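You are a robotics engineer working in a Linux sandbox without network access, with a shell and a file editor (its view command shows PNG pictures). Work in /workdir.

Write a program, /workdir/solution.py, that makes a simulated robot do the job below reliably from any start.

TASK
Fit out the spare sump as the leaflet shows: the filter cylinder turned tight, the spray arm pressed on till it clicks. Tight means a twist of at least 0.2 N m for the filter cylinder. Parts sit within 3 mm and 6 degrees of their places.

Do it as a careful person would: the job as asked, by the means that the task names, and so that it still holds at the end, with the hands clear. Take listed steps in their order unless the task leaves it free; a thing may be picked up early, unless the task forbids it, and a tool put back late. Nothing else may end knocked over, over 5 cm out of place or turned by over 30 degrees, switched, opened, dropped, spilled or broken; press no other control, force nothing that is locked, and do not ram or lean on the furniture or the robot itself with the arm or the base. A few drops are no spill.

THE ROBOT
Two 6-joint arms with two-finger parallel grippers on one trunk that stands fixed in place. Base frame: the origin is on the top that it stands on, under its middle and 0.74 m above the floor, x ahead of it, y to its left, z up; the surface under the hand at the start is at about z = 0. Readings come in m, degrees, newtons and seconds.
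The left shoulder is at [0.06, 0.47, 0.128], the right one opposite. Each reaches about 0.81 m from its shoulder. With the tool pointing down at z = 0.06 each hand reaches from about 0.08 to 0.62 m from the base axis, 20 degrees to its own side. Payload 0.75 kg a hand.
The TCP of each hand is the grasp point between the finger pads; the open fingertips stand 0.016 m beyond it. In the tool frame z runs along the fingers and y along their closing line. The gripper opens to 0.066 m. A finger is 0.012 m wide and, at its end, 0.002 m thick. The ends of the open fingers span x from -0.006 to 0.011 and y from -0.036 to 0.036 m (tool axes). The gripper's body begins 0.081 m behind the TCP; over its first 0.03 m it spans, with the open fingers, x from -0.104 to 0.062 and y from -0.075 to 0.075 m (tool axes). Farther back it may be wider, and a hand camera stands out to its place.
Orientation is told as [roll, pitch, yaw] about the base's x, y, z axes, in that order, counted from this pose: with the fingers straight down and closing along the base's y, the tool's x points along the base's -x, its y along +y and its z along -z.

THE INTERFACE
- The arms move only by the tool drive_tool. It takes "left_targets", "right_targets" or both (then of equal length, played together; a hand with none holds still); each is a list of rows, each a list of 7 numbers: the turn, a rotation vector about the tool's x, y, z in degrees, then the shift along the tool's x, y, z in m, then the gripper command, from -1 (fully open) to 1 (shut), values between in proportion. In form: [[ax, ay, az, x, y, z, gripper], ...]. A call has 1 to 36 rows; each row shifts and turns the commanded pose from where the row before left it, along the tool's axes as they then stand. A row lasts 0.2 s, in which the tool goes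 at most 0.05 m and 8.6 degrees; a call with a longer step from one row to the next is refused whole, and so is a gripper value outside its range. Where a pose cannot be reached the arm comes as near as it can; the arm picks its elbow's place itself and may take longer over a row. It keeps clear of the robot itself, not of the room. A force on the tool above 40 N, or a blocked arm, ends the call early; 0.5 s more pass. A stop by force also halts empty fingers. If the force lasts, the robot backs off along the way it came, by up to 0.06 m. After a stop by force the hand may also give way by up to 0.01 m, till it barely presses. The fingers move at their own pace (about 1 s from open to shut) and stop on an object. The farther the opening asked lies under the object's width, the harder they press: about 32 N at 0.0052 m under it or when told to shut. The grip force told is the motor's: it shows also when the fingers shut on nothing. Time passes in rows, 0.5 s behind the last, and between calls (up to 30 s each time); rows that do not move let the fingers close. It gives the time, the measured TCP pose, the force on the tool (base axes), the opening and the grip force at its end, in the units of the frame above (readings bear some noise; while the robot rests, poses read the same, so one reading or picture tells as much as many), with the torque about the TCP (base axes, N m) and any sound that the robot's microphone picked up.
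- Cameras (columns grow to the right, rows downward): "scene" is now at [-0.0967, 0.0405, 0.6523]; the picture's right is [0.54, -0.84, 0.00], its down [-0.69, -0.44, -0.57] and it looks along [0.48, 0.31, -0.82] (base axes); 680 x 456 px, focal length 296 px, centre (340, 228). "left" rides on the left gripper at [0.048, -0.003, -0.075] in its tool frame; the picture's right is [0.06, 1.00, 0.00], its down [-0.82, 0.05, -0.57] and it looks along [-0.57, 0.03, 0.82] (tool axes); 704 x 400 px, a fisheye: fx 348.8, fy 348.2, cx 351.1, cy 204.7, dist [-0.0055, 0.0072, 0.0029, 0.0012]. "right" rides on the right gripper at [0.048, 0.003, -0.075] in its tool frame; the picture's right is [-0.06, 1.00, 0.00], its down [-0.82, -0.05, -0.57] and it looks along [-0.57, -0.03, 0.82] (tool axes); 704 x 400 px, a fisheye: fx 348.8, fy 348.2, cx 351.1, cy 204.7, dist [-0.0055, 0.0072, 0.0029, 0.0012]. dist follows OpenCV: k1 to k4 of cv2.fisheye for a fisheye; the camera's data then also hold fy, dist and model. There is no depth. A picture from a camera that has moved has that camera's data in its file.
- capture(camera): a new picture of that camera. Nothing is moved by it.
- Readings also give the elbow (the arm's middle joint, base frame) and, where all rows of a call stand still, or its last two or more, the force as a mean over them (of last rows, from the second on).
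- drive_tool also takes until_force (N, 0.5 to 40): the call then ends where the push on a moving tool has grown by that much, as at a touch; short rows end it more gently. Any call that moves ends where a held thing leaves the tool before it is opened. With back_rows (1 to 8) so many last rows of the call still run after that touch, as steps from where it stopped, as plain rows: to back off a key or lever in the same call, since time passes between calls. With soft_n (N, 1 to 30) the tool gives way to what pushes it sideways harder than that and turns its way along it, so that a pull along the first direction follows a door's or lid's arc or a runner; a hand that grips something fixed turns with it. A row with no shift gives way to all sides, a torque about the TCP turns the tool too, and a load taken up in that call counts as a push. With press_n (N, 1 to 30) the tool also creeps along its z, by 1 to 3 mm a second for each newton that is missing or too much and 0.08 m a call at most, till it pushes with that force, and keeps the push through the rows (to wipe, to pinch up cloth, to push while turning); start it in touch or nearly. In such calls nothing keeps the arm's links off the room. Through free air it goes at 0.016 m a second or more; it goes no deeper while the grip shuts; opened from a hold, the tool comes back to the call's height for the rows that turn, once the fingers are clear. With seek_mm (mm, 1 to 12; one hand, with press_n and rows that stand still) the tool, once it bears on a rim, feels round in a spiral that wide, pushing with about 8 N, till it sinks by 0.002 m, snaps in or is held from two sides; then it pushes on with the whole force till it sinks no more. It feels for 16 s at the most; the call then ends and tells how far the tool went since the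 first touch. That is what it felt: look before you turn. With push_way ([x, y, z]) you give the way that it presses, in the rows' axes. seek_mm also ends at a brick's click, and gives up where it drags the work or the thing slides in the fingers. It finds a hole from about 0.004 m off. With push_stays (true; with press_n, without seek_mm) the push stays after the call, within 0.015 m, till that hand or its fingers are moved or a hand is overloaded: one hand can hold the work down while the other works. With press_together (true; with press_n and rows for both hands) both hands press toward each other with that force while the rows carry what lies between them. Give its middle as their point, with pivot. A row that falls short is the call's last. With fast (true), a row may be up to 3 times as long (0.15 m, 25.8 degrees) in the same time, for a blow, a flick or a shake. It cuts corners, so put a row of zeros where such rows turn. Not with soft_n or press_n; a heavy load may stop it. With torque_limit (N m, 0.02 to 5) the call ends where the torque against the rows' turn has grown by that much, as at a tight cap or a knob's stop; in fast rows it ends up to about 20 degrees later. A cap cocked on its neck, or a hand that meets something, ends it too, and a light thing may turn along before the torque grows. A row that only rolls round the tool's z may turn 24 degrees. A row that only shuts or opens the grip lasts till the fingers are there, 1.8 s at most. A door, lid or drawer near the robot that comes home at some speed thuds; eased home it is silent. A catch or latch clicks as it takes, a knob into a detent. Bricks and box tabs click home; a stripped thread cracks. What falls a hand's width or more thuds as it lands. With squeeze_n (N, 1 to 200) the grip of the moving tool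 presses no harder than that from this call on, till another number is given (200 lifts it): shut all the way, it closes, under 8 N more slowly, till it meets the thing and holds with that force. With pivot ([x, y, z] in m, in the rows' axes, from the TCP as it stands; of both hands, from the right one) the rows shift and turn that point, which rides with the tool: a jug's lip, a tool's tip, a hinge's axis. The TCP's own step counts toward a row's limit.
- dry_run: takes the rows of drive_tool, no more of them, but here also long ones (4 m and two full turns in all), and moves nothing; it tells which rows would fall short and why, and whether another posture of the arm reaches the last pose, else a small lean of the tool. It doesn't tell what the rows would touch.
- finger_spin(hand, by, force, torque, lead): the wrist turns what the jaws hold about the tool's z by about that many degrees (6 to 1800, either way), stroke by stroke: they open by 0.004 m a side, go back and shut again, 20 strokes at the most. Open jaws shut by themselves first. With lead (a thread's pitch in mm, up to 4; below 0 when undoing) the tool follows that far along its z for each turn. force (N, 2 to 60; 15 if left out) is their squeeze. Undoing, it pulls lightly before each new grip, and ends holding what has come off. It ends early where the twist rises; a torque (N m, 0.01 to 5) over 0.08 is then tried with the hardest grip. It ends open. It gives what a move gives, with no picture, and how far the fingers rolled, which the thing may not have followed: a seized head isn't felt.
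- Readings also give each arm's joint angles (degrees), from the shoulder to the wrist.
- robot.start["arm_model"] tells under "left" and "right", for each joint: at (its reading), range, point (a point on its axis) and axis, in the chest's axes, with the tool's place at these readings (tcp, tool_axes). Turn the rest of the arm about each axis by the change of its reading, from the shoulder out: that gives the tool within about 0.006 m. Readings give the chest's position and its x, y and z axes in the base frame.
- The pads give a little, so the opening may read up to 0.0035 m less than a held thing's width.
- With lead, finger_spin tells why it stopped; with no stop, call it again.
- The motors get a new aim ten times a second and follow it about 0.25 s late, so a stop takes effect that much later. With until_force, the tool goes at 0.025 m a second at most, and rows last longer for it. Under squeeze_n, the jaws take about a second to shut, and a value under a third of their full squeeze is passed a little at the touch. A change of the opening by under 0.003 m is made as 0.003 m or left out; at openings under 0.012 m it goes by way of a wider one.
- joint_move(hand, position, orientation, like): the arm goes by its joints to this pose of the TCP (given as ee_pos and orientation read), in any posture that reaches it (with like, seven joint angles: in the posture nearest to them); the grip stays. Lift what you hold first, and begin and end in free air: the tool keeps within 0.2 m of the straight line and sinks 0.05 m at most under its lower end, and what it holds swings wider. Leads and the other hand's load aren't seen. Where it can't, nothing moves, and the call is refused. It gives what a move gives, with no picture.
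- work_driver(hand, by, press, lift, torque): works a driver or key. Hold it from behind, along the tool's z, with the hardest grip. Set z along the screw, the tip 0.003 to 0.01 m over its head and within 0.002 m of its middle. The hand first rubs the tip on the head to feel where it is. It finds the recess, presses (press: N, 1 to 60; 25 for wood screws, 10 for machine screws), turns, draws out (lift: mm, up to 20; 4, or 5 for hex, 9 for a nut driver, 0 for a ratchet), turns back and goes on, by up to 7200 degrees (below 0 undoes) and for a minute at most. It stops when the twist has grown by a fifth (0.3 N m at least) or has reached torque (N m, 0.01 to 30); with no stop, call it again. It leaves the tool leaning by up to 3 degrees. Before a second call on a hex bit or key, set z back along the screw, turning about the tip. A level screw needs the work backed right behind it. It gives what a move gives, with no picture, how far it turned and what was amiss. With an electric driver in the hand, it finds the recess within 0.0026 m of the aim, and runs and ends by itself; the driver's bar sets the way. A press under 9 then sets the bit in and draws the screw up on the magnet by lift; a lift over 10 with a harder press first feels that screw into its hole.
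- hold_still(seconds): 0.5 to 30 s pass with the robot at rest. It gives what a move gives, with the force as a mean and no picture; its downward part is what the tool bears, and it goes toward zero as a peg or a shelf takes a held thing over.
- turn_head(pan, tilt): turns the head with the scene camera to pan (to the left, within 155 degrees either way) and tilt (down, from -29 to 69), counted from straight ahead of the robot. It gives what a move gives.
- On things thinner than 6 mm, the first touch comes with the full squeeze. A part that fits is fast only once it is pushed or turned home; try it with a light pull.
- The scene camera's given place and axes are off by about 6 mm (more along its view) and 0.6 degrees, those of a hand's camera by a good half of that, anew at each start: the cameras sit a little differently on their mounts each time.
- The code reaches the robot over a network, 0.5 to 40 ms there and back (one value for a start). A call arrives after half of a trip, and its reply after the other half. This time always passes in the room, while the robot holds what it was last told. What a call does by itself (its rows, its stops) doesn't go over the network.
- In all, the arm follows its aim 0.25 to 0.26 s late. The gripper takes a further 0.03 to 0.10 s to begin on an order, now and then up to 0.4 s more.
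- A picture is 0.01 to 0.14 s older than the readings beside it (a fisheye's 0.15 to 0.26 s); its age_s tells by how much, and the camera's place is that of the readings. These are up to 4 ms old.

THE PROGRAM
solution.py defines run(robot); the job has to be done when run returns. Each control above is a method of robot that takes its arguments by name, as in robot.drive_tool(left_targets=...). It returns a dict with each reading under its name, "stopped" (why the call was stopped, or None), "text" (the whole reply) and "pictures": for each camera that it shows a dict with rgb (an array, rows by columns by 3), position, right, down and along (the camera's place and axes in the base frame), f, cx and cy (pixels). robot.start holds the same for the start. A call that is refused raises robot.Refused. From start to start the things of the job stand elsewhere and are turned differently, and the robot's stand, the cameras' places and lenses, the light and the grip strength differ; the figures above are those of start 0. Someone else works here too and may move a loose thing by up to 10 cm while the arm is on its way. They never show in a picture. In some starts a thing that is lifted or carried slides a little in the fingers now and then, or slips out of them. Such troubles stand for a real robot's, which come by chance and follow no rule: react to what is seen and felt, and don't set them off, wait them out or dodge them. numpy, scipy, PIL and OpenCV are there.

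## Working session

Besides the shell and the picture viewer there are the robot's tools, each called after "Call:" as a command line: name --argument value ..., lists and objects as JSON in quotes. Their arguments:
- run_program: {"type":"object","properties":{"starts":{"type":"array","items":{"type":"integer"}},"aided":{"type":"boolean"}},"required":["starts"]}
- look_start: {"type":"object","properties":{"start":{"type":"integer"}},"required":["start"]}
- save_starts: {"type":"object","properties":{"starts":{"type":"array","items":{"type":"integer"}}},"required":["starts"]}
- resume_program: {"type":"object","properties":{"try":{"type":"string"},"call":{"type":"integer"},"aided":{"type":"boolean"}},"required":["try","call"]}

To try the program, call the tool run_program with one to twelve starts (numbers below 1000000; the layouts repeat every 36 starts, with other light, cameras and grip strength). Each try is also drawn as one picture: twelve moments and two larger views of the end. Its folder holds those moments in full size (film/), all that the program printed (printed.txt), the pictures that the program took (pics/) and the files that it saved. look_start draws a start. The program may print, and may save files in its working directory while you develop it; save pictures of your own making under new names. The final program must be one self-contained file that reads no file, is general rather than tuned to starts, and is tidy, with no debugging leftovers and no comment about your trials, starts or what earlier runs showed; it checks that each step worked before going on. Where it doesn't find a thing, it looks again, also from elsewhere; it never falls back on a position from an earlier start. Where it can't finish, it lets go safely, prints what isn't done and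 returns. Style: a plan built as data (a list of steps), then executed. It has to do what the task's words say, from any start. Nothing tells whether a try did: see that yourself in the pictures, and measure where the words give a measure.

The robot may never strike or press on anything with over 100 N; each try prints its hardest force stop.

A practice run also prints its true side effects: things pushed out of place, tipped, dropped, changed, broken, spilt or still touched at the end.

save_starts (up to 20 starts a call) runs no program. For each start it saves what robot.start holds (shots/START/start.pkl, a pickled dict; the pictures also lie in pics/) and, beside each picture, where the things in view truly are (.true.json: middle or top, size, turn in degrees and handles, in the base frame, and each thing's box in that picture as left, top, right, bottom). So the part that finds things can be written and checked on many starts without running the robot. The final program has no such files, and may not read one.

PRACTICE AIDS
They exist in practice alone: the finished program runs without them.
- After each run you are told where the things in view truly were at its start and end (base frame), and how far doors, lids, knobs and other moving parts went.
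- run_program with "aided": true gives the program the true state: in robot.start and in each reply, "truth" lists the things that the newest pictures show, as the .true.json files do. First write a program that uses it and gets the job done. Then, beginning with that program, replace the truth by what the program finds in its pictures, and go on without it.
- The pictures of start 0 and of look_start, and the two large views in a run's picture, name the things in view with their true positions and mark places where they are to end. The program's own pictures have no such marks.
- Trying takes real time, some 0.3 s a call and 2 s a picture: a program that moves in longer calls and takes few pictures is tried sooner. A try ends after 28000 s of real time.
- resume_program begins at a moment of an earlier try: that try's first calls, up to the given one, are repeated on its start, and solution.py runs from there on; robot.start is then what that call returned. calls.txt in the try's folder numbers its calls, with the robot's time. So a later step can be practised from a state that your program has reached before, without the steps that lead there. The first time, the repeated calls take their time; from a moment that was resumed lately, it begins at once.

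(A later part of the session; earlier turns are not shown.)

```bash
cd /workdir && cat src/b_shapes.py src/c_vision.py
```

```text
# ---------------------------------------------------------------- what the parts look like

CHANNELS = np.array([[1 / 3, 1 / 3, 1 / 3], [-1, 0, 1], [1, 0, 0], [0, 0, 1]], np.float32)
LIGHT, BLUENESS, RED, BLUE = range(4)
RISES, FALLS, EITHER = 1, -1, 0        # what the channel does outward across an edge
FAR, NEAR, ALL = -1, 1, 0              # on which side of the thing, for the camera, it shows
EDGE = np.dtype([("at", float, 3), ("along", float, 3), ("out", float, 3),
                 ("channel", int), ("sign", int), ("side", int)])


def edge_points(at, along, out, channel, sign, side):
    points = np.zeros(len(at), EDGE)
    points["at"], points["along"], points["out"] = at, along, out
    points["channel"], points["sign"], points["side"] = channel, sign, side
    return points


def circle(radius, z, channel, sign, side=ALL, x=0.0, y=0.0, count=40, keep=None):
    angle = (np.arange(count) + 0.5) * 2 * np.pi / count
    out = np.c_[np.cos(angle), np.sin(angle), np.zeros(count)]
    if keep is not None:
        out = out[keep(out)]
    return edge_points(radius * out + (x, y, z), np.cross(UP, out), out, channel, sign, side)


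def line(start, end, out, channel, sign, side=ALL, count=10):
    at = np.linspace(start, end, count + 2)[1:-1]
    return edge_points(at, unit(at[-1] - at[0]), unit(np.array(out, float)), channel, sign, side)


def beyond_both(first, second):
    """The signed distance from a solid, given those from two of its faces that meet squarely."""
    outside = np.hypot(np.maximum(first, 0), np.maximum(second, 0))
    return outside + np.minimum(np.maximum(first, second), 0)


@dataclass
class Drum:
    """An upright solid cylinder with round holes (x, y, radius) through it."""
    radius: float
    low: float
    high: float
    x: float = 0.0
    y: float = 0.0
    holes: tuple = ()

    def hides(self, points, eye, grow):
        ray = eye - points
        rise = np.where(abs(ray[:, 2]) < 1e-9, 1e-9, ray[:, 2])
        ends = (np.array([[self.low - grow], [self.high + grow]]) - points[:, 2]) / rise
        first, last = np.clip(ends.min(0), 0, 1), np.clip(ends.max(0), 0, 1)
        start, ray = points[:, :2], ray[:, :2]
        closest = (((self.x, self.y) - start) * ray).sum(1) / ((ray ** 2).sum(1) + 1e-12)
        closest = start + np.clip(closest, first, last)[:, None] * ray
        hit = (last > first) & (length(closest - (self.x, self.y)) < self.radius + grow)
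        for x, y, radius in self.holes:
            widest = np.maximum(*(length(start + s[:, None] * ray - (x, y)) for s in (first, last)))
            hit &= widest > radius - grow
        return hit

    def distance(self, points):
        aside = length(points[..., :2] - (self.x, self.y)) - self.radius
        above = np.maximum(points[..., 2] - self.high, self.low - points[..., 2])
        return beyond_both(aside, above)

    def corners(self):
        rims = (circle(self.radius, z, 0, 0, x=self.x, y=self.y, count=8 + int(300 * self.radius))
                for z in (self.low, self.high))
        return np.concatenate([rim["at"] for rim in rims])


@dataclass
class Card:
    """A card that stands on the y axis and leans back, with the space beneath it."""
    half_width: float
    deep: float
    high: float
    foot: float

    def before(self, points):
        return points @ unit(np.array([-self.high, 0, self.deep]))

    def hides(self, points, eye, grow):
        behind, ahead = -self.before(points), self.before(eye)
        crossing = points + (eye - points) * (behind / (behind + ahead + 1e-12))[:, None]
        return ((behind > 0.001) & (abs(crossing[:, 1]) < self.half_width + grow)
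                & (crossing[:, 2] < self.high + grow))

    def distance(self, points):
        x, y, z = np.moveaxis(points, -1, 0)
        outside = np.max([self.before(points), x - self.deep, z - self.high], 0)
        return beyond_both(outside, abs(y) - self.half_width)

    def corners(self):
        side = (0, 0), (self.deep, self.high), (self.foot, 0)
        return np.array([(x, way * self.half_width, z) for x, z in side for way in (1, -1)])


@dataclass(eq=False)
class Shape:
    """A thing in its own frame: the origin under its middle, z up."""
    name: str
    edges: np.ndarray
    solids: list
    period: float = 0.0    # the turn after which it looks the same; 0 if it is round

    def __post_init__(self):
        self.edges = np.concatenate(self.edges)
        self.height = max(solid.high for solid in self.solids)
        self.corners = np.concatenate([solid.corners() for solid in self.solids])
        self.radius = length(self.corners[:, :2]).max()

    def distance(self, place, points):
        local = carry(inverse(place), points)
        return np.min([solid.distance(local) for solid in self.solids], 0)


# The sump's and the screen's x axis runs from the spindle to the bore.
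BORE_X, SPINDLE_X = 0.04, -0.04
BORE_FLOOR, DISH_FLOOR, RIM_TOP, SHOULDER, SPINDLE_TOP = 0.022, 0.072, 0.0785, 0.116, 0.145
NOZZLES = [(way * x, way * y) for way in (1, -1)
           for x, y in ((0.045, 0.004), (0.072, -0.004), (0.098, 0.003), (0.124, -0.002))]

SUMP = Shape("sump", [
    circle(0.096, RIM_TOP, BLUENESS, FALLS, FAR, count=120),
    circle(0.0266, DISH_FLOOR, LIGHT, RISES, x=BORE_X, count=60),
    circle(0.0266, BORE_FLOOR + 0.0004, LIGHT, RISES, x=BORE_X),
    circle(0.0074, SPINDLE_TOP, LIGHT, RISES, x=SPINDLE_X, count=30),
    circle(0.0154, SHOULDER, LIGHT, EITHER, x=SPINDLE_X, count=24),
], [
    Drum(0.096, 0.0, DISH_FLOOR, holes=((BORE_X, 0, 0.0266),)),
    Drum(0.096, DISH_FLOOR, RIM_TOP, holes=((0, 0, 0.090),)),
    Drum(0.0154, DISH_FLOOR, SHOULDER, x=SPINDLE_X),
    Drum(0.011, SHOULDER, SPINDLE_TOP, x=SPINDLE_X),
    *(Drum(0.026, 0.0, 0.012, x, y) for x, y in grid((-0.078, 0.078), (-0.063, 0.063))),
], 2 * np.pi)

SCREEN = Shape("flat filter screen", [
    circle(0.0885, 0.002, RED, RISES, count=90),
    circle(0.083, 0.002, BLUE, FALLS, count=90),
    circle(0.0267, 0.002, BLUENESS, RISES, x=BORE_X),
    circle(0.0234, 0.0202, LIGHT, RISES, FAR, x=SPINDLE_X),
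    circle(0.0182, 0.0202, LIGHT, EITHER, x=SPINDLE_X),
], [
    Drum(0.0885, 0.0, 0.002, holes=((BORE_X, 0, 0.0267), (SPINDLE_X, 0, 0.0182))),
    Drum(0.0234, 0.002, 0.0202, x=SPINDLE_X, holes=((SPINDLE_X, 0, 0.0182),)),
], 2 * np.pi)

CYLINDER = Shape("filter cylinder", [
    circle(0.0292, 0.067, BLUENESS, FALLS, FAR, count=60),
    circle(0.0292, 0.0512, BLUENESS, FALLS, NEAR, count=60),
    circle(0.0223, 0.067, BLUE, RISES, count=60),
    circle(0.0226, 0.0518, RED, FALLS, FAR),
    circle(0.0225, 0.0067, RED, RISES, FAR, count=60),
], [
    Drum(0.0257, 0.0, 0.0512, holes=((0, 0, 0.0224),)),
    Drum(0.0292, 0.0512, 0.067, holes=((0, 0, 0.0224),)),
])

BASKET = Shape("strainer basket", [
    circle(0.026, 0.0405, BLUE, FALLS, FAR, count=60),
    circle(0.026, 0.0385, BLUE, FALLS, NEAR, count=60),
    circle(0.0176, 0.0405, BLUE, RISES),
    circle(0.0191, 0.0, BLUE, FALLS, NEAR, count=60),
    *(line((-0.02, y, 0.055), (0.02, y, 0.055), (0, y, 0), BLUE, FALLS, count=14)
      for y in (0.0058, -0.0058)),
    *(line((x, -0.005, 0.055), (x, 0.005, 0.055), (x, 0, 0), BLUE, FALLS, FAR, count=6)
      for x in (0.0198, -0.0198)),
], [
    Drum(0.0191, 0.0, 0.0385),
    Drum(0.026, 0.0385, 0.0405),
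    *(Drum(0.0056, 0.0405, 0.055, x=x) for x in np.linspace(-0.016, 0.016, 7)),
], np.pi)

RING = Shape("bearing ring", [
    circle(0.0187, 0.012, RED, RISES, FAR, count=50),
    circle(0.0187, 0.0, RED, RISES, NEAR, count=50),
    circle(0.0116, 0.012, RED, FALLS, NEAR, count=24),
    circle(0.0118, 0.0, RED, FALLS, FAR, count=24),
], [Drum(0.0187, 0.0, 0.012, holes=((0, 0, 0.0116),))])

SPRAY_ARM = Shape("spray arm", [
    circle(0.024, 0.0227, BLUENESS, FALLS, FAR, keep=lambda out: abs(out[:, 1]) > 0.75),
    circle(0.024, 0.0, BLUENESS, FALLS, NEAR, keep=lambda out: abs(out[:, 1]) > 0.75),
    circle(0.024, 0.0227, LIGHT, EITHER),
    *(circle(0.0044, 0.017, BLUENESS, FALLS, x=x, y=y, count=10) for x, y in NOZZLES),
    *(line((0.03 * a, 0.018 * b, 0.0148), (0.12 * a, 0.0123 * b, 0.0148), (0, b, 0),
           BLUENESS, FALLS, FAR, count=12) for a in (1, -1) for b in (1, -1)),
], [
    Drum(0.024, 0.0, 0.0227),
    *(Drum(0.0195 - 0.06 * abs(x), 0.003, 0.015, x=x) for x in np.linspace(-0.124, 0.124, 18)),
], np.pi)

LEAFLET = Shape("leaflet", [
    line((0, -0.21, 0), (0, 0.21, 0), (-1, 0, 0), BLUENESS, FALLS, count=24),
    line((0.151, -0.21, 0.265), (0.151, 0.21, 0.265), (0.5, 0, 0.87), LIGHT, FALLS, count=14),
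    *(line((0, y, 0), (0.151, y, 0.265), (0, y, 0), BLUE, FALLS, count=16) for y in (0.21, -0.21)),
], [Card(0.21, 0.151, 0.265, 0.193)], 2 * np.pi)


def finger_shape(gap):
    """The outline of both fingertips in the tool frame, as the hand's own camera sees it."""
    edges = []
    for way in (1, -1):
        outer, corner, inner, outer_root, inner_root = (
            (x, way * (gap / 2 + y), z) for x, y, z in (
                (0.0085, 0.0017, 0.016), (0.0084, 0.0001, 0.016), (-0.0015, 0.0001, 0.016),
                (0.0157, 0.0172, -0.02), (-0.0179, 0.0046, -0.03)))
        edges += [line(outer, outer_root, (1, 0.3 * way, 0.3), LIGHT, RISES, count=16),
                  line(corner, inner, (0, -way, 0.3), LIGHT, RISES, count=8),
                  line(inner, inner_root, (-0.3, -way, 0), LIGHT, RISES, count=16)]
    return Shape("fingers", edges, [Drum(0.0, 0.0, 0.0)])


# One finger as two convex pieces (blade and knuckle); y counts outward from its pad.
FINGER_PIECES = [
    np.array([(0.0085, 0, 0.016), (0.0085, 0.0017, 0.016), (-0.0015, 0, 0.016),
              (0.0187, 0.024, -0.035), (-0.030, 0.008, -0.064), (0.0, 0.04, -0.06)]),
    np.array([(x, y, z) for x, z in ((0.02, -0.03), (0.027, -0.036), (0.031, -0.045), (0.03, -0.07),
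                                     (0.0, -0.07)) for y in (0.004, 0.033)]),
]

# The room that the hand takes up, in the tool frame.
FINGER_POINTS = np.concatenate([
    np.linspace((0.0085, 0.002, 0.016), (0.0187, 0.024, -0.035), 5),
    np.linspace((-0.0015, 0.002, 0.016), (-0.030, 0.01, -0.064), 6),
    np.linspace((0.02, 0.006, -0.03), (0.02, 0.033, -0.03), 3),
    block((0.0, 0.03), (0.004, 0.033), (-0.075, -0.042)),
])
HAND_POINTS = np.concatenate([
    block((-0.022, 0.022), (-0.075, 0.075), (-0.1, -0.081), step=0.022),     # rail
    block((0.038, 0.062), (-0.011, 0.011), (-0.088, -0.064), step=0.024),    # camera
    block((-0.106, -0.04), (-0.023, 0.023), (-0.15, -0.09), step=0.03),      # housing opposite it
    block((-0.03, 0.03), (-0.03, 0.03), (-0.22, -0.085), step=0.03),         # motor and wrist
])
FOREARM_RADIUS = 0.035
# ---------------------------------------------------------------- fitting shapes to pictures

UNTURNED = np.zeros((1, 3))


@dataclass
class Fit:
    pose: np.ndarray
    information: np.ndarray    # what the edges tell about a nudge of the pose
    support: float             # the share of the expected edges that was found
    count: int                 # how many edge points were found

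    @property
    def good(self):
        return self.support > 0.45 and self.count >= 20


class View:
    """One picture, the camera's pose, and what is known to stand in the way."""

    def __init__(self, picture):
        axes = squared(np.array([picture["right"], picture["down"], picture["along"]]).T)
        self.camera = pose(picture["position"], axes)
        self.focal = np.array([picture["f"], picture.get("fy", picture["f"])])
        self.centre = np.array([picture["cx"], picture["cy"]]) - 0.5
        self.fisheye = picture["dist"] if picture.get("model") == "fisheye" else None
        self.rgb = picture["rgb"].astype(np.float32)
        exposure = 110 / max(np.percentile(self.rgb.mean(2), 70), 20)
        planes = np.moveaxis(self.rgb @ CHANNELS.T * exposure, 2, 0).astype(np.float32)
        self.sharp = np.array([cv2.GaussianBlur(plane, (0, 0), 0.7) for plane in planes])
        soft = 1.0 if self.fisheye is None else 1.8
        self.soft = np.array([cv2.GaussianBlur(plane, (0, 0), soft) for plane in planes])
        self.usable = np.zeros(self.rgb.shape[:2], bool)
        self.usable[3:-3, 3:-3] = True

    def project(self, points):
        local = (np.asarray(points) - self.camera[:3, 3]) @ self.camera[:3, :3]
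        if self.fisheye is None:
            return local[..., :2] / np.maximum(local[..., 2:], 1e-3) * self.focal + self.centre
        aside = np.hypot(local[..., 0], local[..., 1]) + 1e-12
        angle = np.arctan2(aside, local[..., 2])
        bent = angle * np.polyval([*self.fisheye[::-1], 1], np.minimum(angle, 1.6) ** 2)
        return local[..., :2] * (bent / aside)[..., None] * self.focal + self.centre

    def index(self, pixels):
        rows, columns = self.usable.shape
        return (np.clip(np.rint(pixels[..., 1]), 0, rows - 1).astype(int),
                np.clip(np.rint(pixels[..., 0]), 0, columns - 1).astype(int))

    def cover(self, corners, margin):
        """Leave out the part of the picture that this convex body takes up."""
        ribs = np.linspace(corners[:, None], corners[None, :], 9).reshape(9, -1, 3)
        outline = np.clip(self.project(ribs), -3000, 3000).round().astype(np.int32)
        mask = np.zeros(self.usable.shape, np.uint8)
        count = len(corners)
        for a in range(count):
            for b in range(a):
                for c in range(b):
                    sides = [outline[:, i * count + j] for i, j in ((a, b), (b, c), (c, a))]
                    cv2.fillPoly(mask, [np.concatenate(sides)], 1)
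        self.usable &= cv2.dilate(mask, np.ones((2 * margin + 1,) * 2, np.uint8)) == 0

    def shown_edges(self, shape, place, others):
        """The shape's edge points that nothing hides, with their pixels and outward normals."""
        edges = shape.edges
        eye = carry(inverse(place), self.camera[:3, 3])
        facing = (unit(eye - edges["at"]) * edges["out"]).sum(1)
        shown = (edges["side"] == ALL) | (facing * edges["side"] > 0.02)
        for solid in shape.solids:
            shown &= ~solid.hides(edges["at"], eye, -0.0006)
        for other, other_place in others:
            points = carry(inverse(other_place) @ place, edges["at"])
            eye = carry(inverse(other_place), self.camera[:3, 3])
            for solid in other.solids:
                hidden = solid.hides(points, eye, 0.0012)
                touching = solid.distance(points) < 0.0012
                shown &= ~np.where(touching, solid.hides(points, eye, -0.0006), hidden)
        edges = edges[shown]
        pixels, ahead, outside = (self.project(carry(place, edges["at"] + 1e-4 * step))
                                  for step in (0, edges["along"], edges["out"]))
        normals = unit(ahead - pixels)[:, ::-1] * (-1, 1)
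        normals *= np.sign(((outside - pixels) * normals).sum(1))[:, None]
        return edges, pixels, normals

    def scores(self, shape, place, shifts, others=()):
        """How well the shape's outline matches the picture at each shift of its place."""
        edges, _, normals = self.shown_edges(shape, place, others)
        signed = np.flatnonzero(edges["sign"] != EITHER)
        signed = signed[::max(1, len(signed) // 70)]
        edges, across = edges[signed], normals[signed] * (1.3 if self.fisheye is None else 2.5)
        pixels = self.project(carry(place, edges["at"]) + shifts[:, None])
        outer, inner = (self.soft[(edges["channel"], *self.index(pixels + way * across))]
                        for way in (1, -1))
        usable = self.usable[self.index(pixels)]
        match = np.clip(edges["sign"] * (outer - inner) / 20, -0.6, 1) * usable
        return match.sum(1) / (0.7 * usable.sum(1) + 0.3 * len(edges) + 4)

    def search(self, shape, place, reach, depth=0.0, turns=UNTURNED, others=()):
        """For each turn the best matching pose within reach and its score, the very best first."""
        middle = carry(place, UP * shape.height / 2)
        sight = middle - self.camera[:3, 3]
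        stride = length(sight) / self.focal[0] * (1.2 if self.fisheye is None else 4)
        across = unit(np.cross(sight, self.camera[:3, 0]))
        axes = np.array([unit(np.cross(across, sight)), across, unit(sight)]) if depth else np.eye(3)
        shifts = grid(span(reach, stride), span(reach, stride), span(depth, 0.006)) @ axes
        found = []
        for axes in turn(turns):
            turned = pose(middle, axes) @ pose(-middle) @ place
            scores = self.scores(shape, turned, shifts, others)
            found.append((pose(shifts[scores.argmax()]) @ turned, scores.max()))
        return sorted(found, key=lambda item: -item[1])

    def find_edges(self, edges, pixels, normals, reach):
        """For each point: how far along its normal the nearest strong step lies, and its height."""
        steps = np.arange(-reach - 1.5, reach + 1.6, 0.5)
        channel = np.repeat(edges["channel"][:, None], len(steps), 1)
        profile = 0
        for aside in (-1.2, 0, 1.2):
            at = ((pixels + aside * normals[:, ::-1] * (-1, 1))[:, None]
                  + steps[:, None] * normals[:, None])
            profile = profile + map_coordinates(
                self.sharp, [channel, at[..., 1], at[..., 0]], order=1, mode="nearest") / 3
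        slope = profile[:, 2:] - profile[:, :-2]
        slope = np.where(edges["sign"][:, None] == EITHER, abs(slope), slope * edges["sign"][:, None])
        before, middle, after, steps = slope[:, :-2], slope[:, 1:-1], slope[:, 2:], steps[2:-2]
        peaks = np.where((middle >= before) & (middle >= after), middle, 0)
        best = (np.sqrt(np.maximum(peaks, 0)) * np.exp(-0.8 * (steps / reach) ** 2)).argmax(1)
        before, height, after = (a[np.arange(len(best)), best] for a in (before, peaks, after))
        fraction = 0.25 * (before - after) / np.minimum(before - 2 * height + after, -1e-6)
        return steps[best] + np.clip(fraction, -0.25, 0.25), height

    def refine(self, shape, place, doubt, others=(), expected=None, reaches=(8, 6, 4, 3, 2, 2)):
        """Move the shape until its edges lie on those in the picture.

        doubt: the covariance of the nudge from the expected pose to the true one.
        """
        expected = place if expected is None else expected
        stiffness = np.linalg.inv(doubt)
        for reach in reaches:
            edges, pixels, normals = self.shown_edges(shape, place, others)
            usable = self.usable[self.index(pixels)]
            if reach > 3:
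                usable &= edges["sign"] != EITHER
            if usable.sum() < 8:
                return Fit(place, np.zeros((6, 6)), 0.0, 0)
            edges, pixels, normals = edges[usable], pixels[usable], normals[usable]
            distance, height = self.find_edges(edges, pixels, normals, reach)
            found = pixels + distance[:, None] * normals
            trust = np.clip((height - 1.2) / 5, 0, 1) * self.usable[self.index(found)]
            for _ in range(4):
                points = carry(place, edges["at"])
                pixels = self.project(points)
                miss = ((found - pixels) * normals).sum(1)
                slope = np.stack([((self.project(points + 1e-5 * axis) - pixels) * normals).sum(1)
                                  for axis in np.eye(3)], 1) / 1e-5
                slope = np.c_[slope, np.cross(points - place[:3, 3], slope)]
                weight = trust / (1 + (miss / (0.3 * reach)) ** 2) ** 2 / (0.4 * reach) ** 2
                information = slope.T @ (slope * weight[:, None])
                pull = slope.T @ (weight * miss) + stiffness @ offset(place, expected)
                place = nudged(place, np.linalg.solve(information + stiffness, pull))
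        tolerance = max(1.0, 0.0005 * np.median(length(slope[:, :3])))
        matched = (abs(miss) < tolerance) & (trust > 0.1)
        signed = edges["sign"] != EITHER
        return Fit(place, information, matched[signed].sum() / max(signed.sum(), 1), matched.sum())
```

```bash
cd /workdir && cat src/f_survey.py src/g_plan.py; cat exp/trace.py; cat lg.sh
```

```text
# ---------------------------------------------------------------- the bench

CELL, TILE = 0.004, 0.08
MAP_X, MAP_Y = np.arange(-0.1, 0.85, CELL), np.arange(-0.9, 0.9, CELL)
TILES = grid(np.arange(0.06, 0.72, TILE), span(0.72, TILE), [0.0])


def best_apart(found, apart):
    """Of these (pose, score) pairs the best at each place, the very best first."""
    kept = []
    for place, score in sorted(found, key=lambda item: -item[1]):
        if all(length(place[:2, 3] - other[:2, 3]) > apart for other, _ in kept):
            kept.append((place, score))
    return kept


def comb(view, shape, tiles, others, turns=UNTURNED):
    """The poses on these tiles of the table at which the shape's edges match, with scores."""
    rough = [view.search(shape, pose(tile), TILE / 2, turns=turns)[0] for tile in tiles]
    turns = yawings(np.pi / 2, 10 * DEG) if shape is BASKET else UNTURNED
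    return best_apart([view.search(shape, place, 0.006, turns=turns, others=others)[0]
                       for place, _ in best_apart(rough, 0.01)[:16]], max(0.02, shape.radius))


class Survey:
    """One picture from the head: where the table is bare and where things may be."""

    def __init__(self, picture):
        self.view = View(picture)
        red, green, blue = np.moveaxis(np.log(cv2.GaussianBlur(self.view.rgb, (0, 0), 0.8) + 4), 2, 0)
        tints = np.dstack([red - blue, red - 2 * green + blue, green])
        middle = grid(np.arange(0.05, 0.5, 0.01), span(0.35, 0.01), [0])
        wood = np.median(tints[self.view.index(self.view.project(middle))], 0)
        warmth, redness, light = np.moveaxis(tints - wood, 2, 0)
        self.bare = (warmth > -0.17) & (warmth < 0.5) & (abs(redness) < 0.2) & (light > -1.1)

    def sample(self, mask, points):
        return (mask & self.view.usable)[self.view.index(self.view.project(points))]

    def find(self, shape, others):
        """The shape's likely poses on the table with their scores, the best first."""
        if shape in (SUMP, SCREEN, SPRAY_ARM):
            turns = yawings(4 * DEG, DEG) if shape is SPRAY_ARM else yawings(np.pi, 6 * DEG)
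            return best_apart([self.view.search(shape, place, 0.012, turns=turns, others=others)[0]
                               for place in self.blobs(shape)], 0.03)
        patch = grid(span(TILE, CELL), span(TILE, CELL), [0.0])
        tiles = [tile for tile in TILES if 0.05 < self.sample(self.bare, tile + patch).mean() < 0.999]
        return comb(self.view, shape, tiles, others, yawings(2 * DEG * (shape is LEAFLET), 2 * DEG))

    def blobs(self, shape):
        """The poses at which a large shape's outline best fits something that isn't table."""
        height = {SUMP: DISH_FLOOR, SCREEN: 0.001, SPRAY_ARM: 0.012}[shape]
        taken = self.sample(~self.bare, grid(MAP_X, MAP_Y, [height])).reshape(len(MAP_X), -1)
        steps = span(shape.radius + 0.02, CELL)
        yaws = np.arange(0, np.pi, 5 * DEG) if shape is SPRAY_ARM else [0.0]
        scores = []
        for yaw in yaws:
            distance = shape.distance(upright(0, 0, 0, yaw), grid(steps, steps, [height]))
            inside, beside = distance <= 0, abs(distance - 0.009) < 0.006
            outline = (inside / inside.sum() - beside / beside.sum()).reshape(len(steps), -1)
            scores.append(cv2.filter2D(taken.astype(np.float32), -1, outline))
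        best = np.max(scores, 0)
        peaks = np.argwhere(best == maximum_filter(best, 9))
        return [upright(MAP_X[i], MAP_Y[j], 0, yaws[np.argmax([score[i, j] for score in scores])])
                for i, j in peaks[np.argsort(-best[tuple(peaks.T)])[:10]]]

    def clutter(self, things):
        """Points that whatever is neither table nor one of these things might take up."""
        known = np.zeros(self.bare.shape, np.uint8)
        for shape, place in things:
            pixels = self.view.project(carry(place, shape.corners)).round().astype(np.int32)
            cv2.fillConvexPoly(known, cv2.convexHull(pixels), 1)
        unknown = ~self.bare & (cv2.dilate(known, np.ones((9, 9), np.uint8)) == 0)
        unknown = cv2.morphologyEx(unknown.astype(np.uint8), cv2.MORPH_OPEN, np.ones((3, 3))) > 0
        columns = grid(MAP_X[::2], MAP_Y[::2], np.arange(0.0, 0.2, 0.01)).reshape(-1, 20, 3)
        return columns[np.cumprod(self.sample(unknown, columns), 1) > 0]


class Bench:
    """What is known to stand where, kept in line with what the working hand last saw."""

    def __init__(self):
        self.leaflets = []
        self.places = {}
        self.fitted = []
        self.empty_spots = []    # (shape, x and y in the survey) where a hand found nothing
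        self.clutter = None
        self.shift = np.zeros(3)

    def things(self, without=None):
        return ([(LEAFLET, place) for place in self.leaflets]
                + [(shape, place) for shape, place in self.places.items() if shape is not without])

    def update(self, survey):
        """Find the leaflets, the sump and the loose parts in a picture from the head."""
        survey.view.camera[:3, 3] += self.shift
        self.leaflets = [place for place, score in survey.find(LEAFLET, []) if score > 0.5]
        self.places = {shape: place for shape, place in self.places.items()
                       if shape is SUMP or shape in self.fitted}
        for shape in (SUMP, SCREEN, SPRAY_ARM, CYLINDER, BASKET, RING):
            if shape not in self.places and (shape is SUMP or SUMP in self.places):
                self.choose(shape, survey.find(shape, self.things()))
        self.clutter = cKDTree(survey.clutter(self.things()) - self.shift)

    def choose(self, shape, found):
        """Note the likeliest of these (pose, score) pairs, if any is likely at all."""
        def merit(place, score):
            far = 0.0 if shape is SUMP else length(place[:2, 3] - self.places[SUMP][:2, 3])
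            tried = sum(length(place[:3, 3] - self.shift - spot) < 0.03
                        for other, spot in self.empty_spots if other is shape)
            inside = any(other.distance(spot, place[None, :3, 3] + UP * 0.005) < 0.008
                         for other, spot in self.things())
            return score - 0.5 * max(0.0, far - 0.3) - 0.15 * tried - inside

        best = max(found, key=lambda item: merit(*item), default=None)
        if best is not None and merit(*best) > 0.55:
            self.places[shape] = best[0]

    def found_at(self, shape, place):
        """Note a pose that a hand saw. A small difference is the hand's, so all else goes along."""
        step = (place[:3, 3] - self.places[shape][:3, 3]) * (1, 1, 0)
        if shape is not SUMP:
            step *= min(1.0, 0.02 / (length(step) + 1e-9))
        self.shift = self.shift + step
        self.leaflets = [pose(step) @ leaflet for leaflet in self.leaflets]
        self.places = {other: pose(step) @ before for other, before in self.places.items()}
        self.places[shape] = place

    def missed_at(self, shape):
        self.empty_spots.append((shape, self.places.pop(shape)[:3, 3] - self.shift))

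    def distances(self, points, without=None):
        """How far each point is from the nearest thing, up to 0.1 m."""
        nearest = np.minimum(self.clutter.query(points - self.shift, distance_upper_bound=0.1)[0], 0.1)
        for shape, place in self.things(without):
            close = length(points[:, :2] - place[:2, 3]) < shape.radius + 0.1
            if close.any():
                nearest[close] = np.minimum(nearest[close], shape.distance(place, points[close]))
        return nearest

    def crowding(self, arm, joints, gap, without=None, load=None):
        """A cost that grows steeply as the arm at this posture comes near anything."""
        points, radii = arm.room_taken(joints, gap, load)
        clear = self.distances(points, without) - radii
        clear[:len(HAND_POINTS)] = np.minimum(clear, points[:, 2])[:len(HAND_POINTS)]
        return 4 * np.exp(-np.sort(clear)[:8] / 0.006).mean()
# ---------------------------------------------------------------- choosing grasps and ways

ALL_ROUND = np.arange(-180, 180, 15) * DEG
TILTS = np.array([0, 6, -6, 12, -12, 20, -20, 30, 38]) * DEG
STAND_OFFS = (0.10, 0.05, 0.025)    # from how far a part is looked at before it is taken
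SHIFT_COST = 2.5                    # for putting a part down elsewhere and taking it anew
STEEP = 25 * DEG                    # a hand tilted this far doesn't set a part in
HOPELESS = 60.0


@dataclass
class Grip:
    """A pair of faces by which a part can be held."""
    middle: tuple
    width: float
    opening: float
    yaws: np.ndarray = None    # of the hand, in the part's frame; any if None
    cost: float = 0.0
    sets_in: bool = True       # whether the part can go into its seat in this grip


@dataclass
class Part:
    shape: Shape
    seat: np.ndarray    # where it belongs, in the sump's frame
    clear: float        # the height of its foot at which it passes over its guide
    mouth: float        # the height of its foot at the last edge that it can catch on
    grips: list
    play: float = 0.003    # how far above its seat it may come to rest when it is set in


@dataclass
class Hold:
    """One way of taking a part."""
    arm: Arm
    grip: Grip
    tool: np.ndarray    # in the part's frame
    cost: float

    def load(self, shape):
        return Load(shape, inverse(self.tool), self.grip.width)


def either_way(*degrees):
    return np.radians([yaw + half for yaw in degrees for half in (0, 180)])


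PARTS = {part.shape: part for part in (
    Part(SCREEN, upright(0, 0, DISH_FLOOR), SPINDLE_TOP, RIM_TOP,
         [Grip((SPINDLE_X, 0, 0.013), 0.0456, 0.064)]),
    Part(CYLINDER, upright(BORE_X, 0, 0.024), RIM_TOP, DISH_FLOOR + 0.002,
         [Grip((0, 0, 0.059), 0.056, WIDEST)], play=0.008),
    Part(BASKET, upright(BORE_X, 0, 0.055), 0.092, 0.092,
         [Grip((0, 0, 0.051), 0.0106, 0.03, either_way(0)),
          Grip((0, 0, 0.051), 0.039, 0.056, either_way(90), cost=1.0),
          Grip((0, 0, 0.0395), 0.051, WIDEST, cost=1.5, sets_in=False)]),
    Part(RING, upright(SPINDLE_X, 0, SHOULDER), SPINDLE_TOP, SPINDLE_TOP,
         [Grip((0, 0, 0.010), 0.0365, 0.054)]),
    Part(SPRAY_ARM, upright(SPINDLE_X, 0, 0.128), SPINDLE_TOP, SPINDLE_TOP,
         [Grip((0, 0, 0.012), 0.0483, 0.062, either_way(-20, -10, 0, 10, 20)),
          Grip((0, 0, 0.0245), 0.0483, 0.062, either_way(45, 60, 75, 90, 105, 120, 135), cost=1.0)],
         play=0.008),
)}


class Planner:
    """Weighs poses by how far the arm must stretch and how near it comes to things."""

    def __init__(self, bench):
        self.bench = bench

    def cost(self, arm, tools, gap, without):
        worst = 0.0
        for tool in tools:
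            joints = arm.linkage.posture(tool)
            if joints is None:
                return np.inf
            stretch = (max(0.0, 55 * DEG - joints[ELBOW]) / (15 * DEG)) ** 2
            worst = max(worst, stretch + self.bench.crowding(arm, joints, gap, without))
        return worst

    def holds(self, arm, shape):
        """The ways in which this arm can take the part, the easiest first."""
        place, holds = self.bench.places[shape], []
        for grip in PARTS[shape].grips:
            yaws = ALL_ROUND if grip.yaws is None else grip.yaws
            for yaw, tilt in grid(yaws, TILTS):
                tool = pose(grip.middle, hand_axes(yaw, tilt)) @ inverse(pose(PAD_MIDDLE))
                approach = [backed(place @ tool, distance) for distance in (0, *STAND_OFFS[:2])]
                cost = grip.cost + (tilt / (20 * DEG)) ** 2
                cost += self.cost(arm, approach, grip.opening, shape)
                if cost < HOPELESS:
                    holds.append(Hold(arm, grip, tool, cost))
        return sorted(holds, key=lambda hold: hold.cost)

    def seating(self, arm, load):
        """The turn about the vertical with which the held part is best set in, and its cost."""
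        part = PARTS[load.shape]
        yaws = np.arange(0, 2 * np.pi, load.shape.period or 15 * DEG)
        costs = []
        for yaw in yaws:
            tool = self.bench.places[SUMP] @ part.seat @ upright(0, 0, 0, yaw) @ inverse(load.place)
            above = raised(tool, part.clear + 0.025 - part.seat[2, 3])
            costs.append(self.cost(arm, [above, raised(tool, 0.012), backed(tool, 0.06)],
                                   min(WIDEST, load.width + 0.012), load.shape))
        return yaws[np.argmin(costs)], min(costs)

    def choose_hold(self, shape, fitter, arms):
        """How to take the part, and whether it can go to its seat in that hold."""
        holds = self.holds(fitter, shape)
        best, least = None, HOPELESS
        for hold in holds:
            if hold.cost < least and hold.grip.sets_in and lean_of(hold.tool @ pose(axes=TOOL_DOWN)) < STEEP:
                cost = hold.cost + self.seating(fitter, hold.load(shape))[1] / 2
                if cost < least:
                    best, least = hold, cost
        if least > SHIFT_COST:
            holds += [hold for arm in arms if arm is not fitter for hold in self.holds(arm, shape)]
            if not holds:
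                raise Trouble(f"neither hand can get at the {shape.name}")
            easiest = min(holds, key=lambda hold: hold.cost)
            if easiest.cost + SHIFT_COST < least or best is None:
                return easiest, False
        return best, True

    def free_spot(self, arm, load, fitter):
        """A pose on bare table where the arm can put its load and the fitter can take it."""
        shape, now = load.shape, arm.tool @ load.place
        foot = np.concatenate([shape.corners * (share, share, 0) + UP * 0.01 for share in (1, 0.5)])
        spots = []
        for x, y, yaw in grid(np.arange(0.1, 0.5, 0.02), span(0.48, 0.02), ALL_ROUND[::2]):
            place = upright(x, y, 0, yaw)
            tool = place @ inverse(load.place)
            far = [length(point[:2, 3] - hand.linkage.shoulder[:2])
                   for point, hand in ((backed(tool, WRIST_BEHIND), arm), (tool, fitter))]
            if 0.2 < min(far) and max(far) < 0.6:
                way = length(place[:2, 3] - now[:2, 3]) + 0.1 * abs(wrapped(yaw - yaw_of(now)))
                spots.append((place, 2 * way + (max(0.0, max(far) - 0.45) / 0.07) ** 2))
        best, least = None, HOPELESS
        for place, cost in sorted(spots, key=lambda spot: spot[1]):
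            if cost < least:
                cost += 20 * np.exp(-self.bench.distances(carry(place, foot), shape).min() / 0.01)
            if cost < min(least, 10):
                tool = place @ inverse(load.place)
                cost += self.cost(arm, [tool, backed(tool, 0.06)], WIDEST, shape)
                if cost < least:
                    best, least = place, cost
        if best is None:
            raise Trouble(f"there is no free spot for the {shape.name}")
        return best

    def route(self, arm, goal):
        """Close-set postures that lead the hand and its load to the goal, clear of things."""
        end = arm.linkage.posture(goal)
        if end is None:
            raise Trouble(f"the {arm.side} arm can't reach that far")
        without = arm.load and arm.load.shape
        gap = max(arm.gap, arm.opening)

        def crowding(path):
            return sum(self.bench.crowding(arm, joints, gap, without, arm.load) for joints in path)

        def via(tool, height, inward):
            step = unit((arm.linkage.shoulder - tool[:3, 3]) * (1, 1, 0)) * inward
            return arm.linkage.posture(nudged(tool, np.r_[step[:2], max(0, height - tool[2, 3]), 0, 0, 0]))

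        enough = min(1.5 * crowding([arm.joints, end]), 1.0) + 0.3
        top = max(arm.tool[2, 3], goal[2, 3])
        detours = [(top + lift, *inward) for lift in (0.0, 0.04, 0.08, 0.13, 0.19)
                   for inward in ((0, 0), (0.1, 0), (0, 0.1), (0.1, 0.1), (0.2, 0.2))]
        best = arm.sweep([end])
        least = crowding(best)
        for height, first, second in sorted(detours, key=lambda way: 2 * way[0] + way[1] + way[2]):
            if least < enough:
                break
            postures = [via(arm.tool, height, first), via(goal, height, second), end]
            if all(joints is not None for joints in postures):
                path = arm.sweep(postures)
                if (cost := crowding(path)) < least:
                    best, least = path, cost
        return best

    def stroke(self, arm, axis):
        """The hand's yaws, in the order of a clockwise turn, for the longest free stroke."""
        costs = np.array([self.cost(arm, [axis @ pose(axes=hand_axes(yaw))], WIDEST, CYLINDER)
                          for yaw in ALL_ROUND])
        runs = [(np.arange(0, -count, -1) + first) % len(costs)
                for first in range(len(costs)) for count in (4, 6, 8)]
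        wrists = [[arm.linkage.posture(axis @ pose(axes=hand_axes(ALL_ROUND[i])))[5] for i in run]
                  if np.isfinite(costs[run]).all() else [0, np.pi] for run in runs]
        worth = [costs[run].max() - 0.2 * len(run) if abs(np.diff(wrist)).max() < 1 else np.inf
                 for run, wrist in zip(runs, wrists)]
        if min(worth) > HOPELESS:
            raise Trouble("there is no room to turn the filter cylinder")
        return ALL_ROUND[runs[np.argmin(worth)]]
import pickle, traceback, time, functools
np.set_printoptions(linewidth=200,suppress=True)
LOG=open('log.txt','w'); FITS=[]; NPIC=[0]; CALLS=[0]; TRUTH={}
def say(*a): print(*a,file=LOG,flush=True)
U=np.array([1e3,1e3,1e3,57.3,57.3,57.3])
def fmt(t): return 'None' if t is None else f"{(t[:3,3]*1e3).round(1)} z{(np.degrees(t[:2,2])).round(1)} yaw{np.degrees(yaw_of(t)):.1f}"
class Rec:
    def __init__(s,robot): s.r=robot; s.start=robot.start; s.Refused=robot.Refused; s.k=0
    def __getattr__(s,name):
        def call(**k):
            r=getattr(s.r,name)(**k); CALLS[0]+=1
            for t in r.get('truth') or []:
                if isinstance(t,dict) and 'name' in t: TRUTH[t['name'].replace('short ','')]=(CALLS[0],t['centre'],t['yaw'],t['tilt'])
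            extra=[l for l in r['text'].split('\n') if l and not l.startswith(('left_','right_','chest','head pan','t:','right joints','left joints','stops so far','stopped in'))]
            if name=='drive_tool' and (extra or r['stopped']): say(f'  #{CALLS[0]}',r['stopped'],extra)
            if name=='capture' and k['camera']=='scene': s.k+=1; pickle.dump(r['pictures']['scene'],open(f'scene{s.k}.pkl','wb'))
            return r
        return call
def draw(view,shape,place,others,tag):
    FITS.append((tag,view.rgb.astype(np.uint8),view.camera,view.focal,view.centre,view.fisheye,np.packbits(view.usable),[(shape.name,place,[(o.name,p) for o,p in others])]))
    im=np.clip((view.rgb[:,:,::-1]/255.)**.75*255,0,255).astype(np.uint8).copy()
    im[~view.usable]=(im[~view.usable]*.7+(40,0,0)).astype(np.uint8)
    e,px,n=view.shown_edges(shape,place,others)
    for u,v in px[view.usable[view.index(px)]]: cv2.circle(im,(int(u*4),int(v*4)),4,(0,255,0),-1,cv2.LINE_AA,2)
    cv2.putText(im,f"{NPIC[0]} {tag}",(5,20),0,0.7,(0,255,255),2); cv2.imwrite(f'd{NPIC[0]:03d}.jpg',im); NPIC[0]+=1
def wrap(cls,name,after=None,before=None):
    f=getattr(cls,name)
    @functools.wraps(f)
    def g(*a,**k):
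        c=before(*a,**k) if before else None
        r=f(*a,**k)
        if after: after(r,c,*a,**k)
        return r
    setattr(cls,name,g)
    for s in PLAN:
        if s.skill is f: s.skill=g
def tr(sh):
    t=TRUTH.get(sh.name); return '' if t is None or t[0]<CALLS[0]-1 else f' T{t[1:]}'
PEND=[]
def _refine(r,c,v,shape,place,doubt,others=(),expected=None,**k): PEND.append((r,v,shape,place,doubt,others,expected,v.camera.copy()))
def flush(*a,**k):
    if not PEND: return
    r,v,shape,place,doubt,others,expected,cam=max(PEND,key=lambda x:x[0].count*(1.15 if x is PEND[0] else 1)); PEND.clear()
    if shape.name!='fingers': draw(v,shape,r.pose,others,f'{shape.name} {r.support:.2f}'); FITS[-1]+=((expected,doubt),)
    if shape.name!='fingers' or r.support<.8: say(f'    d{NPIC[0]-1} #{CALLS[0]} {shape.name[-8:]} {r.support:.2f} n{r.count}',(offset(place if expected is None else expected,r.pose)*U).round(1),tr(shape))
wrap(View,'refine',_refine)
wrap(Arm,'learn',None,flush)
for n in ('locate','measure_load','find_mount'): wrap(Arm,n,flush)
wrap(Job,'inspect',flush)
wrap(Arm,'learn',lambda r,c,a,*x,**k: say('      ->',fmt(r),'slack',np.degrees(a.slack).round(1)))
wrap(Arm,'measure_load',lambda r,c,a,*x: say('    load slide',None if r is None else (offset(a.load.place,r)*U).round(1),'gap',a.gap))
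ZS=[]
def _low0(a,*x,**k): ZS.clear(); return a.tool[2,3]
wrap(Arm,'move',lambda r,c,a,*x,**k: ZS.append(f'{a.tool[2,3]*1e3:.0f}:{a.force[2]:.0f}'))
wrap(Arm,'lower',lambda r,c,a,line,floor,*x,**k: say(f'   #{CALLS[0]} lower {c*1e3:.0f}>{floor*1e3:.0f}',r,' '.join(ZS[-5:]),'F',a.force,'off',(offset(line,a.tool)*U).round(1)[:2],'' if a.load is None else f'foot {(a.tool@a.load.place)[2,3]*1e3:.1f}',tr(a.load.shape) if a.load else ''),_low0)
wrap(Arm,'settle',lambda r,c,a,t,*x: say(f'   #{CALLS[0]} settle({CALLS[0]-c})',(offset(t,a.tool)*U).round(1)),lambda *a:CALLS[0])
wrap(Arm,'set_opening',lambda r,c,a,o: say(f'   #{CALLS[0]} open',o,a.gap,'F',a.force,a.torque,fmt(a.tool)))
def _hold(r,c,p,sh,*a):
    h=r[0]; T=p.bench.places[sh]@h.tool; say(f' #{CALLS[0]} HOLD {sh.name} {h.arm.side} direct={r[1]} w{h.grip.width} z{h.grip.middle[2]} yaw{np.degrees(wrapped(np.arctan2(T[1,1],T[0,1])-np.pi/2)):.0f} tilt{-np.degrees(np.arcsin(T[2,0])):.0f} cost{h.cost:.1f} at',fmt(p.bench.places[sh]))
wrap(Planner,'choose_hold',_hold)
wrap(Planner,'free_spot',lambda r,*a: say(' SPOT',fmt(r)))
wrap(Planner,'stroke',lambda r,*a: say(' STROKE',np.degrees(r).round()))
wrap(Planner,'route',lambda r,c,p,a,g: say(f'  #{CALLS[0]} route {a.side} n{len(r)} to',(g[:3,3]*1e3).round(),'worst %.1f'%max(p.bench.crowding(a,j,max(a.gap,a.opening),a.load and a.load.shape,a.load) for j in r)))
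wrap(Bench,'update',lambda r,c,b,s: say(f' #{CALLS[0]} SURVEY',[(sh.name.split()[-1][:4],*(p[:2,3]*1e3).round().astype(int).tolist(),int(np.degrees(yaw_of(p)))) for sh,p in b.things()]))
wrap(Job,'inspect',lambda r,c,j,sh: say('  INSPECT',sh.name,fmt(r)))
wrap(Job,'travel',lambda r,c,j,a,g: say('     arrived',(offset(g,a.tool)*U).round(1)))
def _drive(r,c,a,steps,**o):
    if VERBOSE[0] or o: say(f'    #{CALLS[0]} drive {len(steps)}',fmt(a.tool),'F',a.force,a.torque)
VERBOSE=[False]; wrap(Arm,'drive',_drive)
for n in ('tighten','press_home'): wrap(Job,n,lambda *a: VERBOSE.__setitem__(0,False),lambda *a: VERBOSE.__setitem__(0,True))
for n in ('get_bearings','fit','tighten','press_home','put_down','set_in','recover','take'):
    wrap(Job,n,None,lambda j,*a,n=n: say(f'== #{CALLS[0]} {time.process_time():.0f}s {n}',*[x.name for x in a if isinstance(x,Shape)]))
_print=print
def print(*a,**k):
    if 'file' not in k: _print('!!',*a,file=LOG,flush=True)
    _print(*a,**k)
_run=run
def run(robot):
    try: _run(Rec(robot))
    except Exception: say(traceback.format_exc()); raise
    finally: pickle.dump(FITS,open('fits.pkl','wb'))
#!/bin/bash
# lg.sh RUN START from_regex [n]
awk "/$3/{f=1} f" runs/$1_start$2/log.txt | grep -v "^      ->" | cut -c1-${5:-190} | head -${4:-40}
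```

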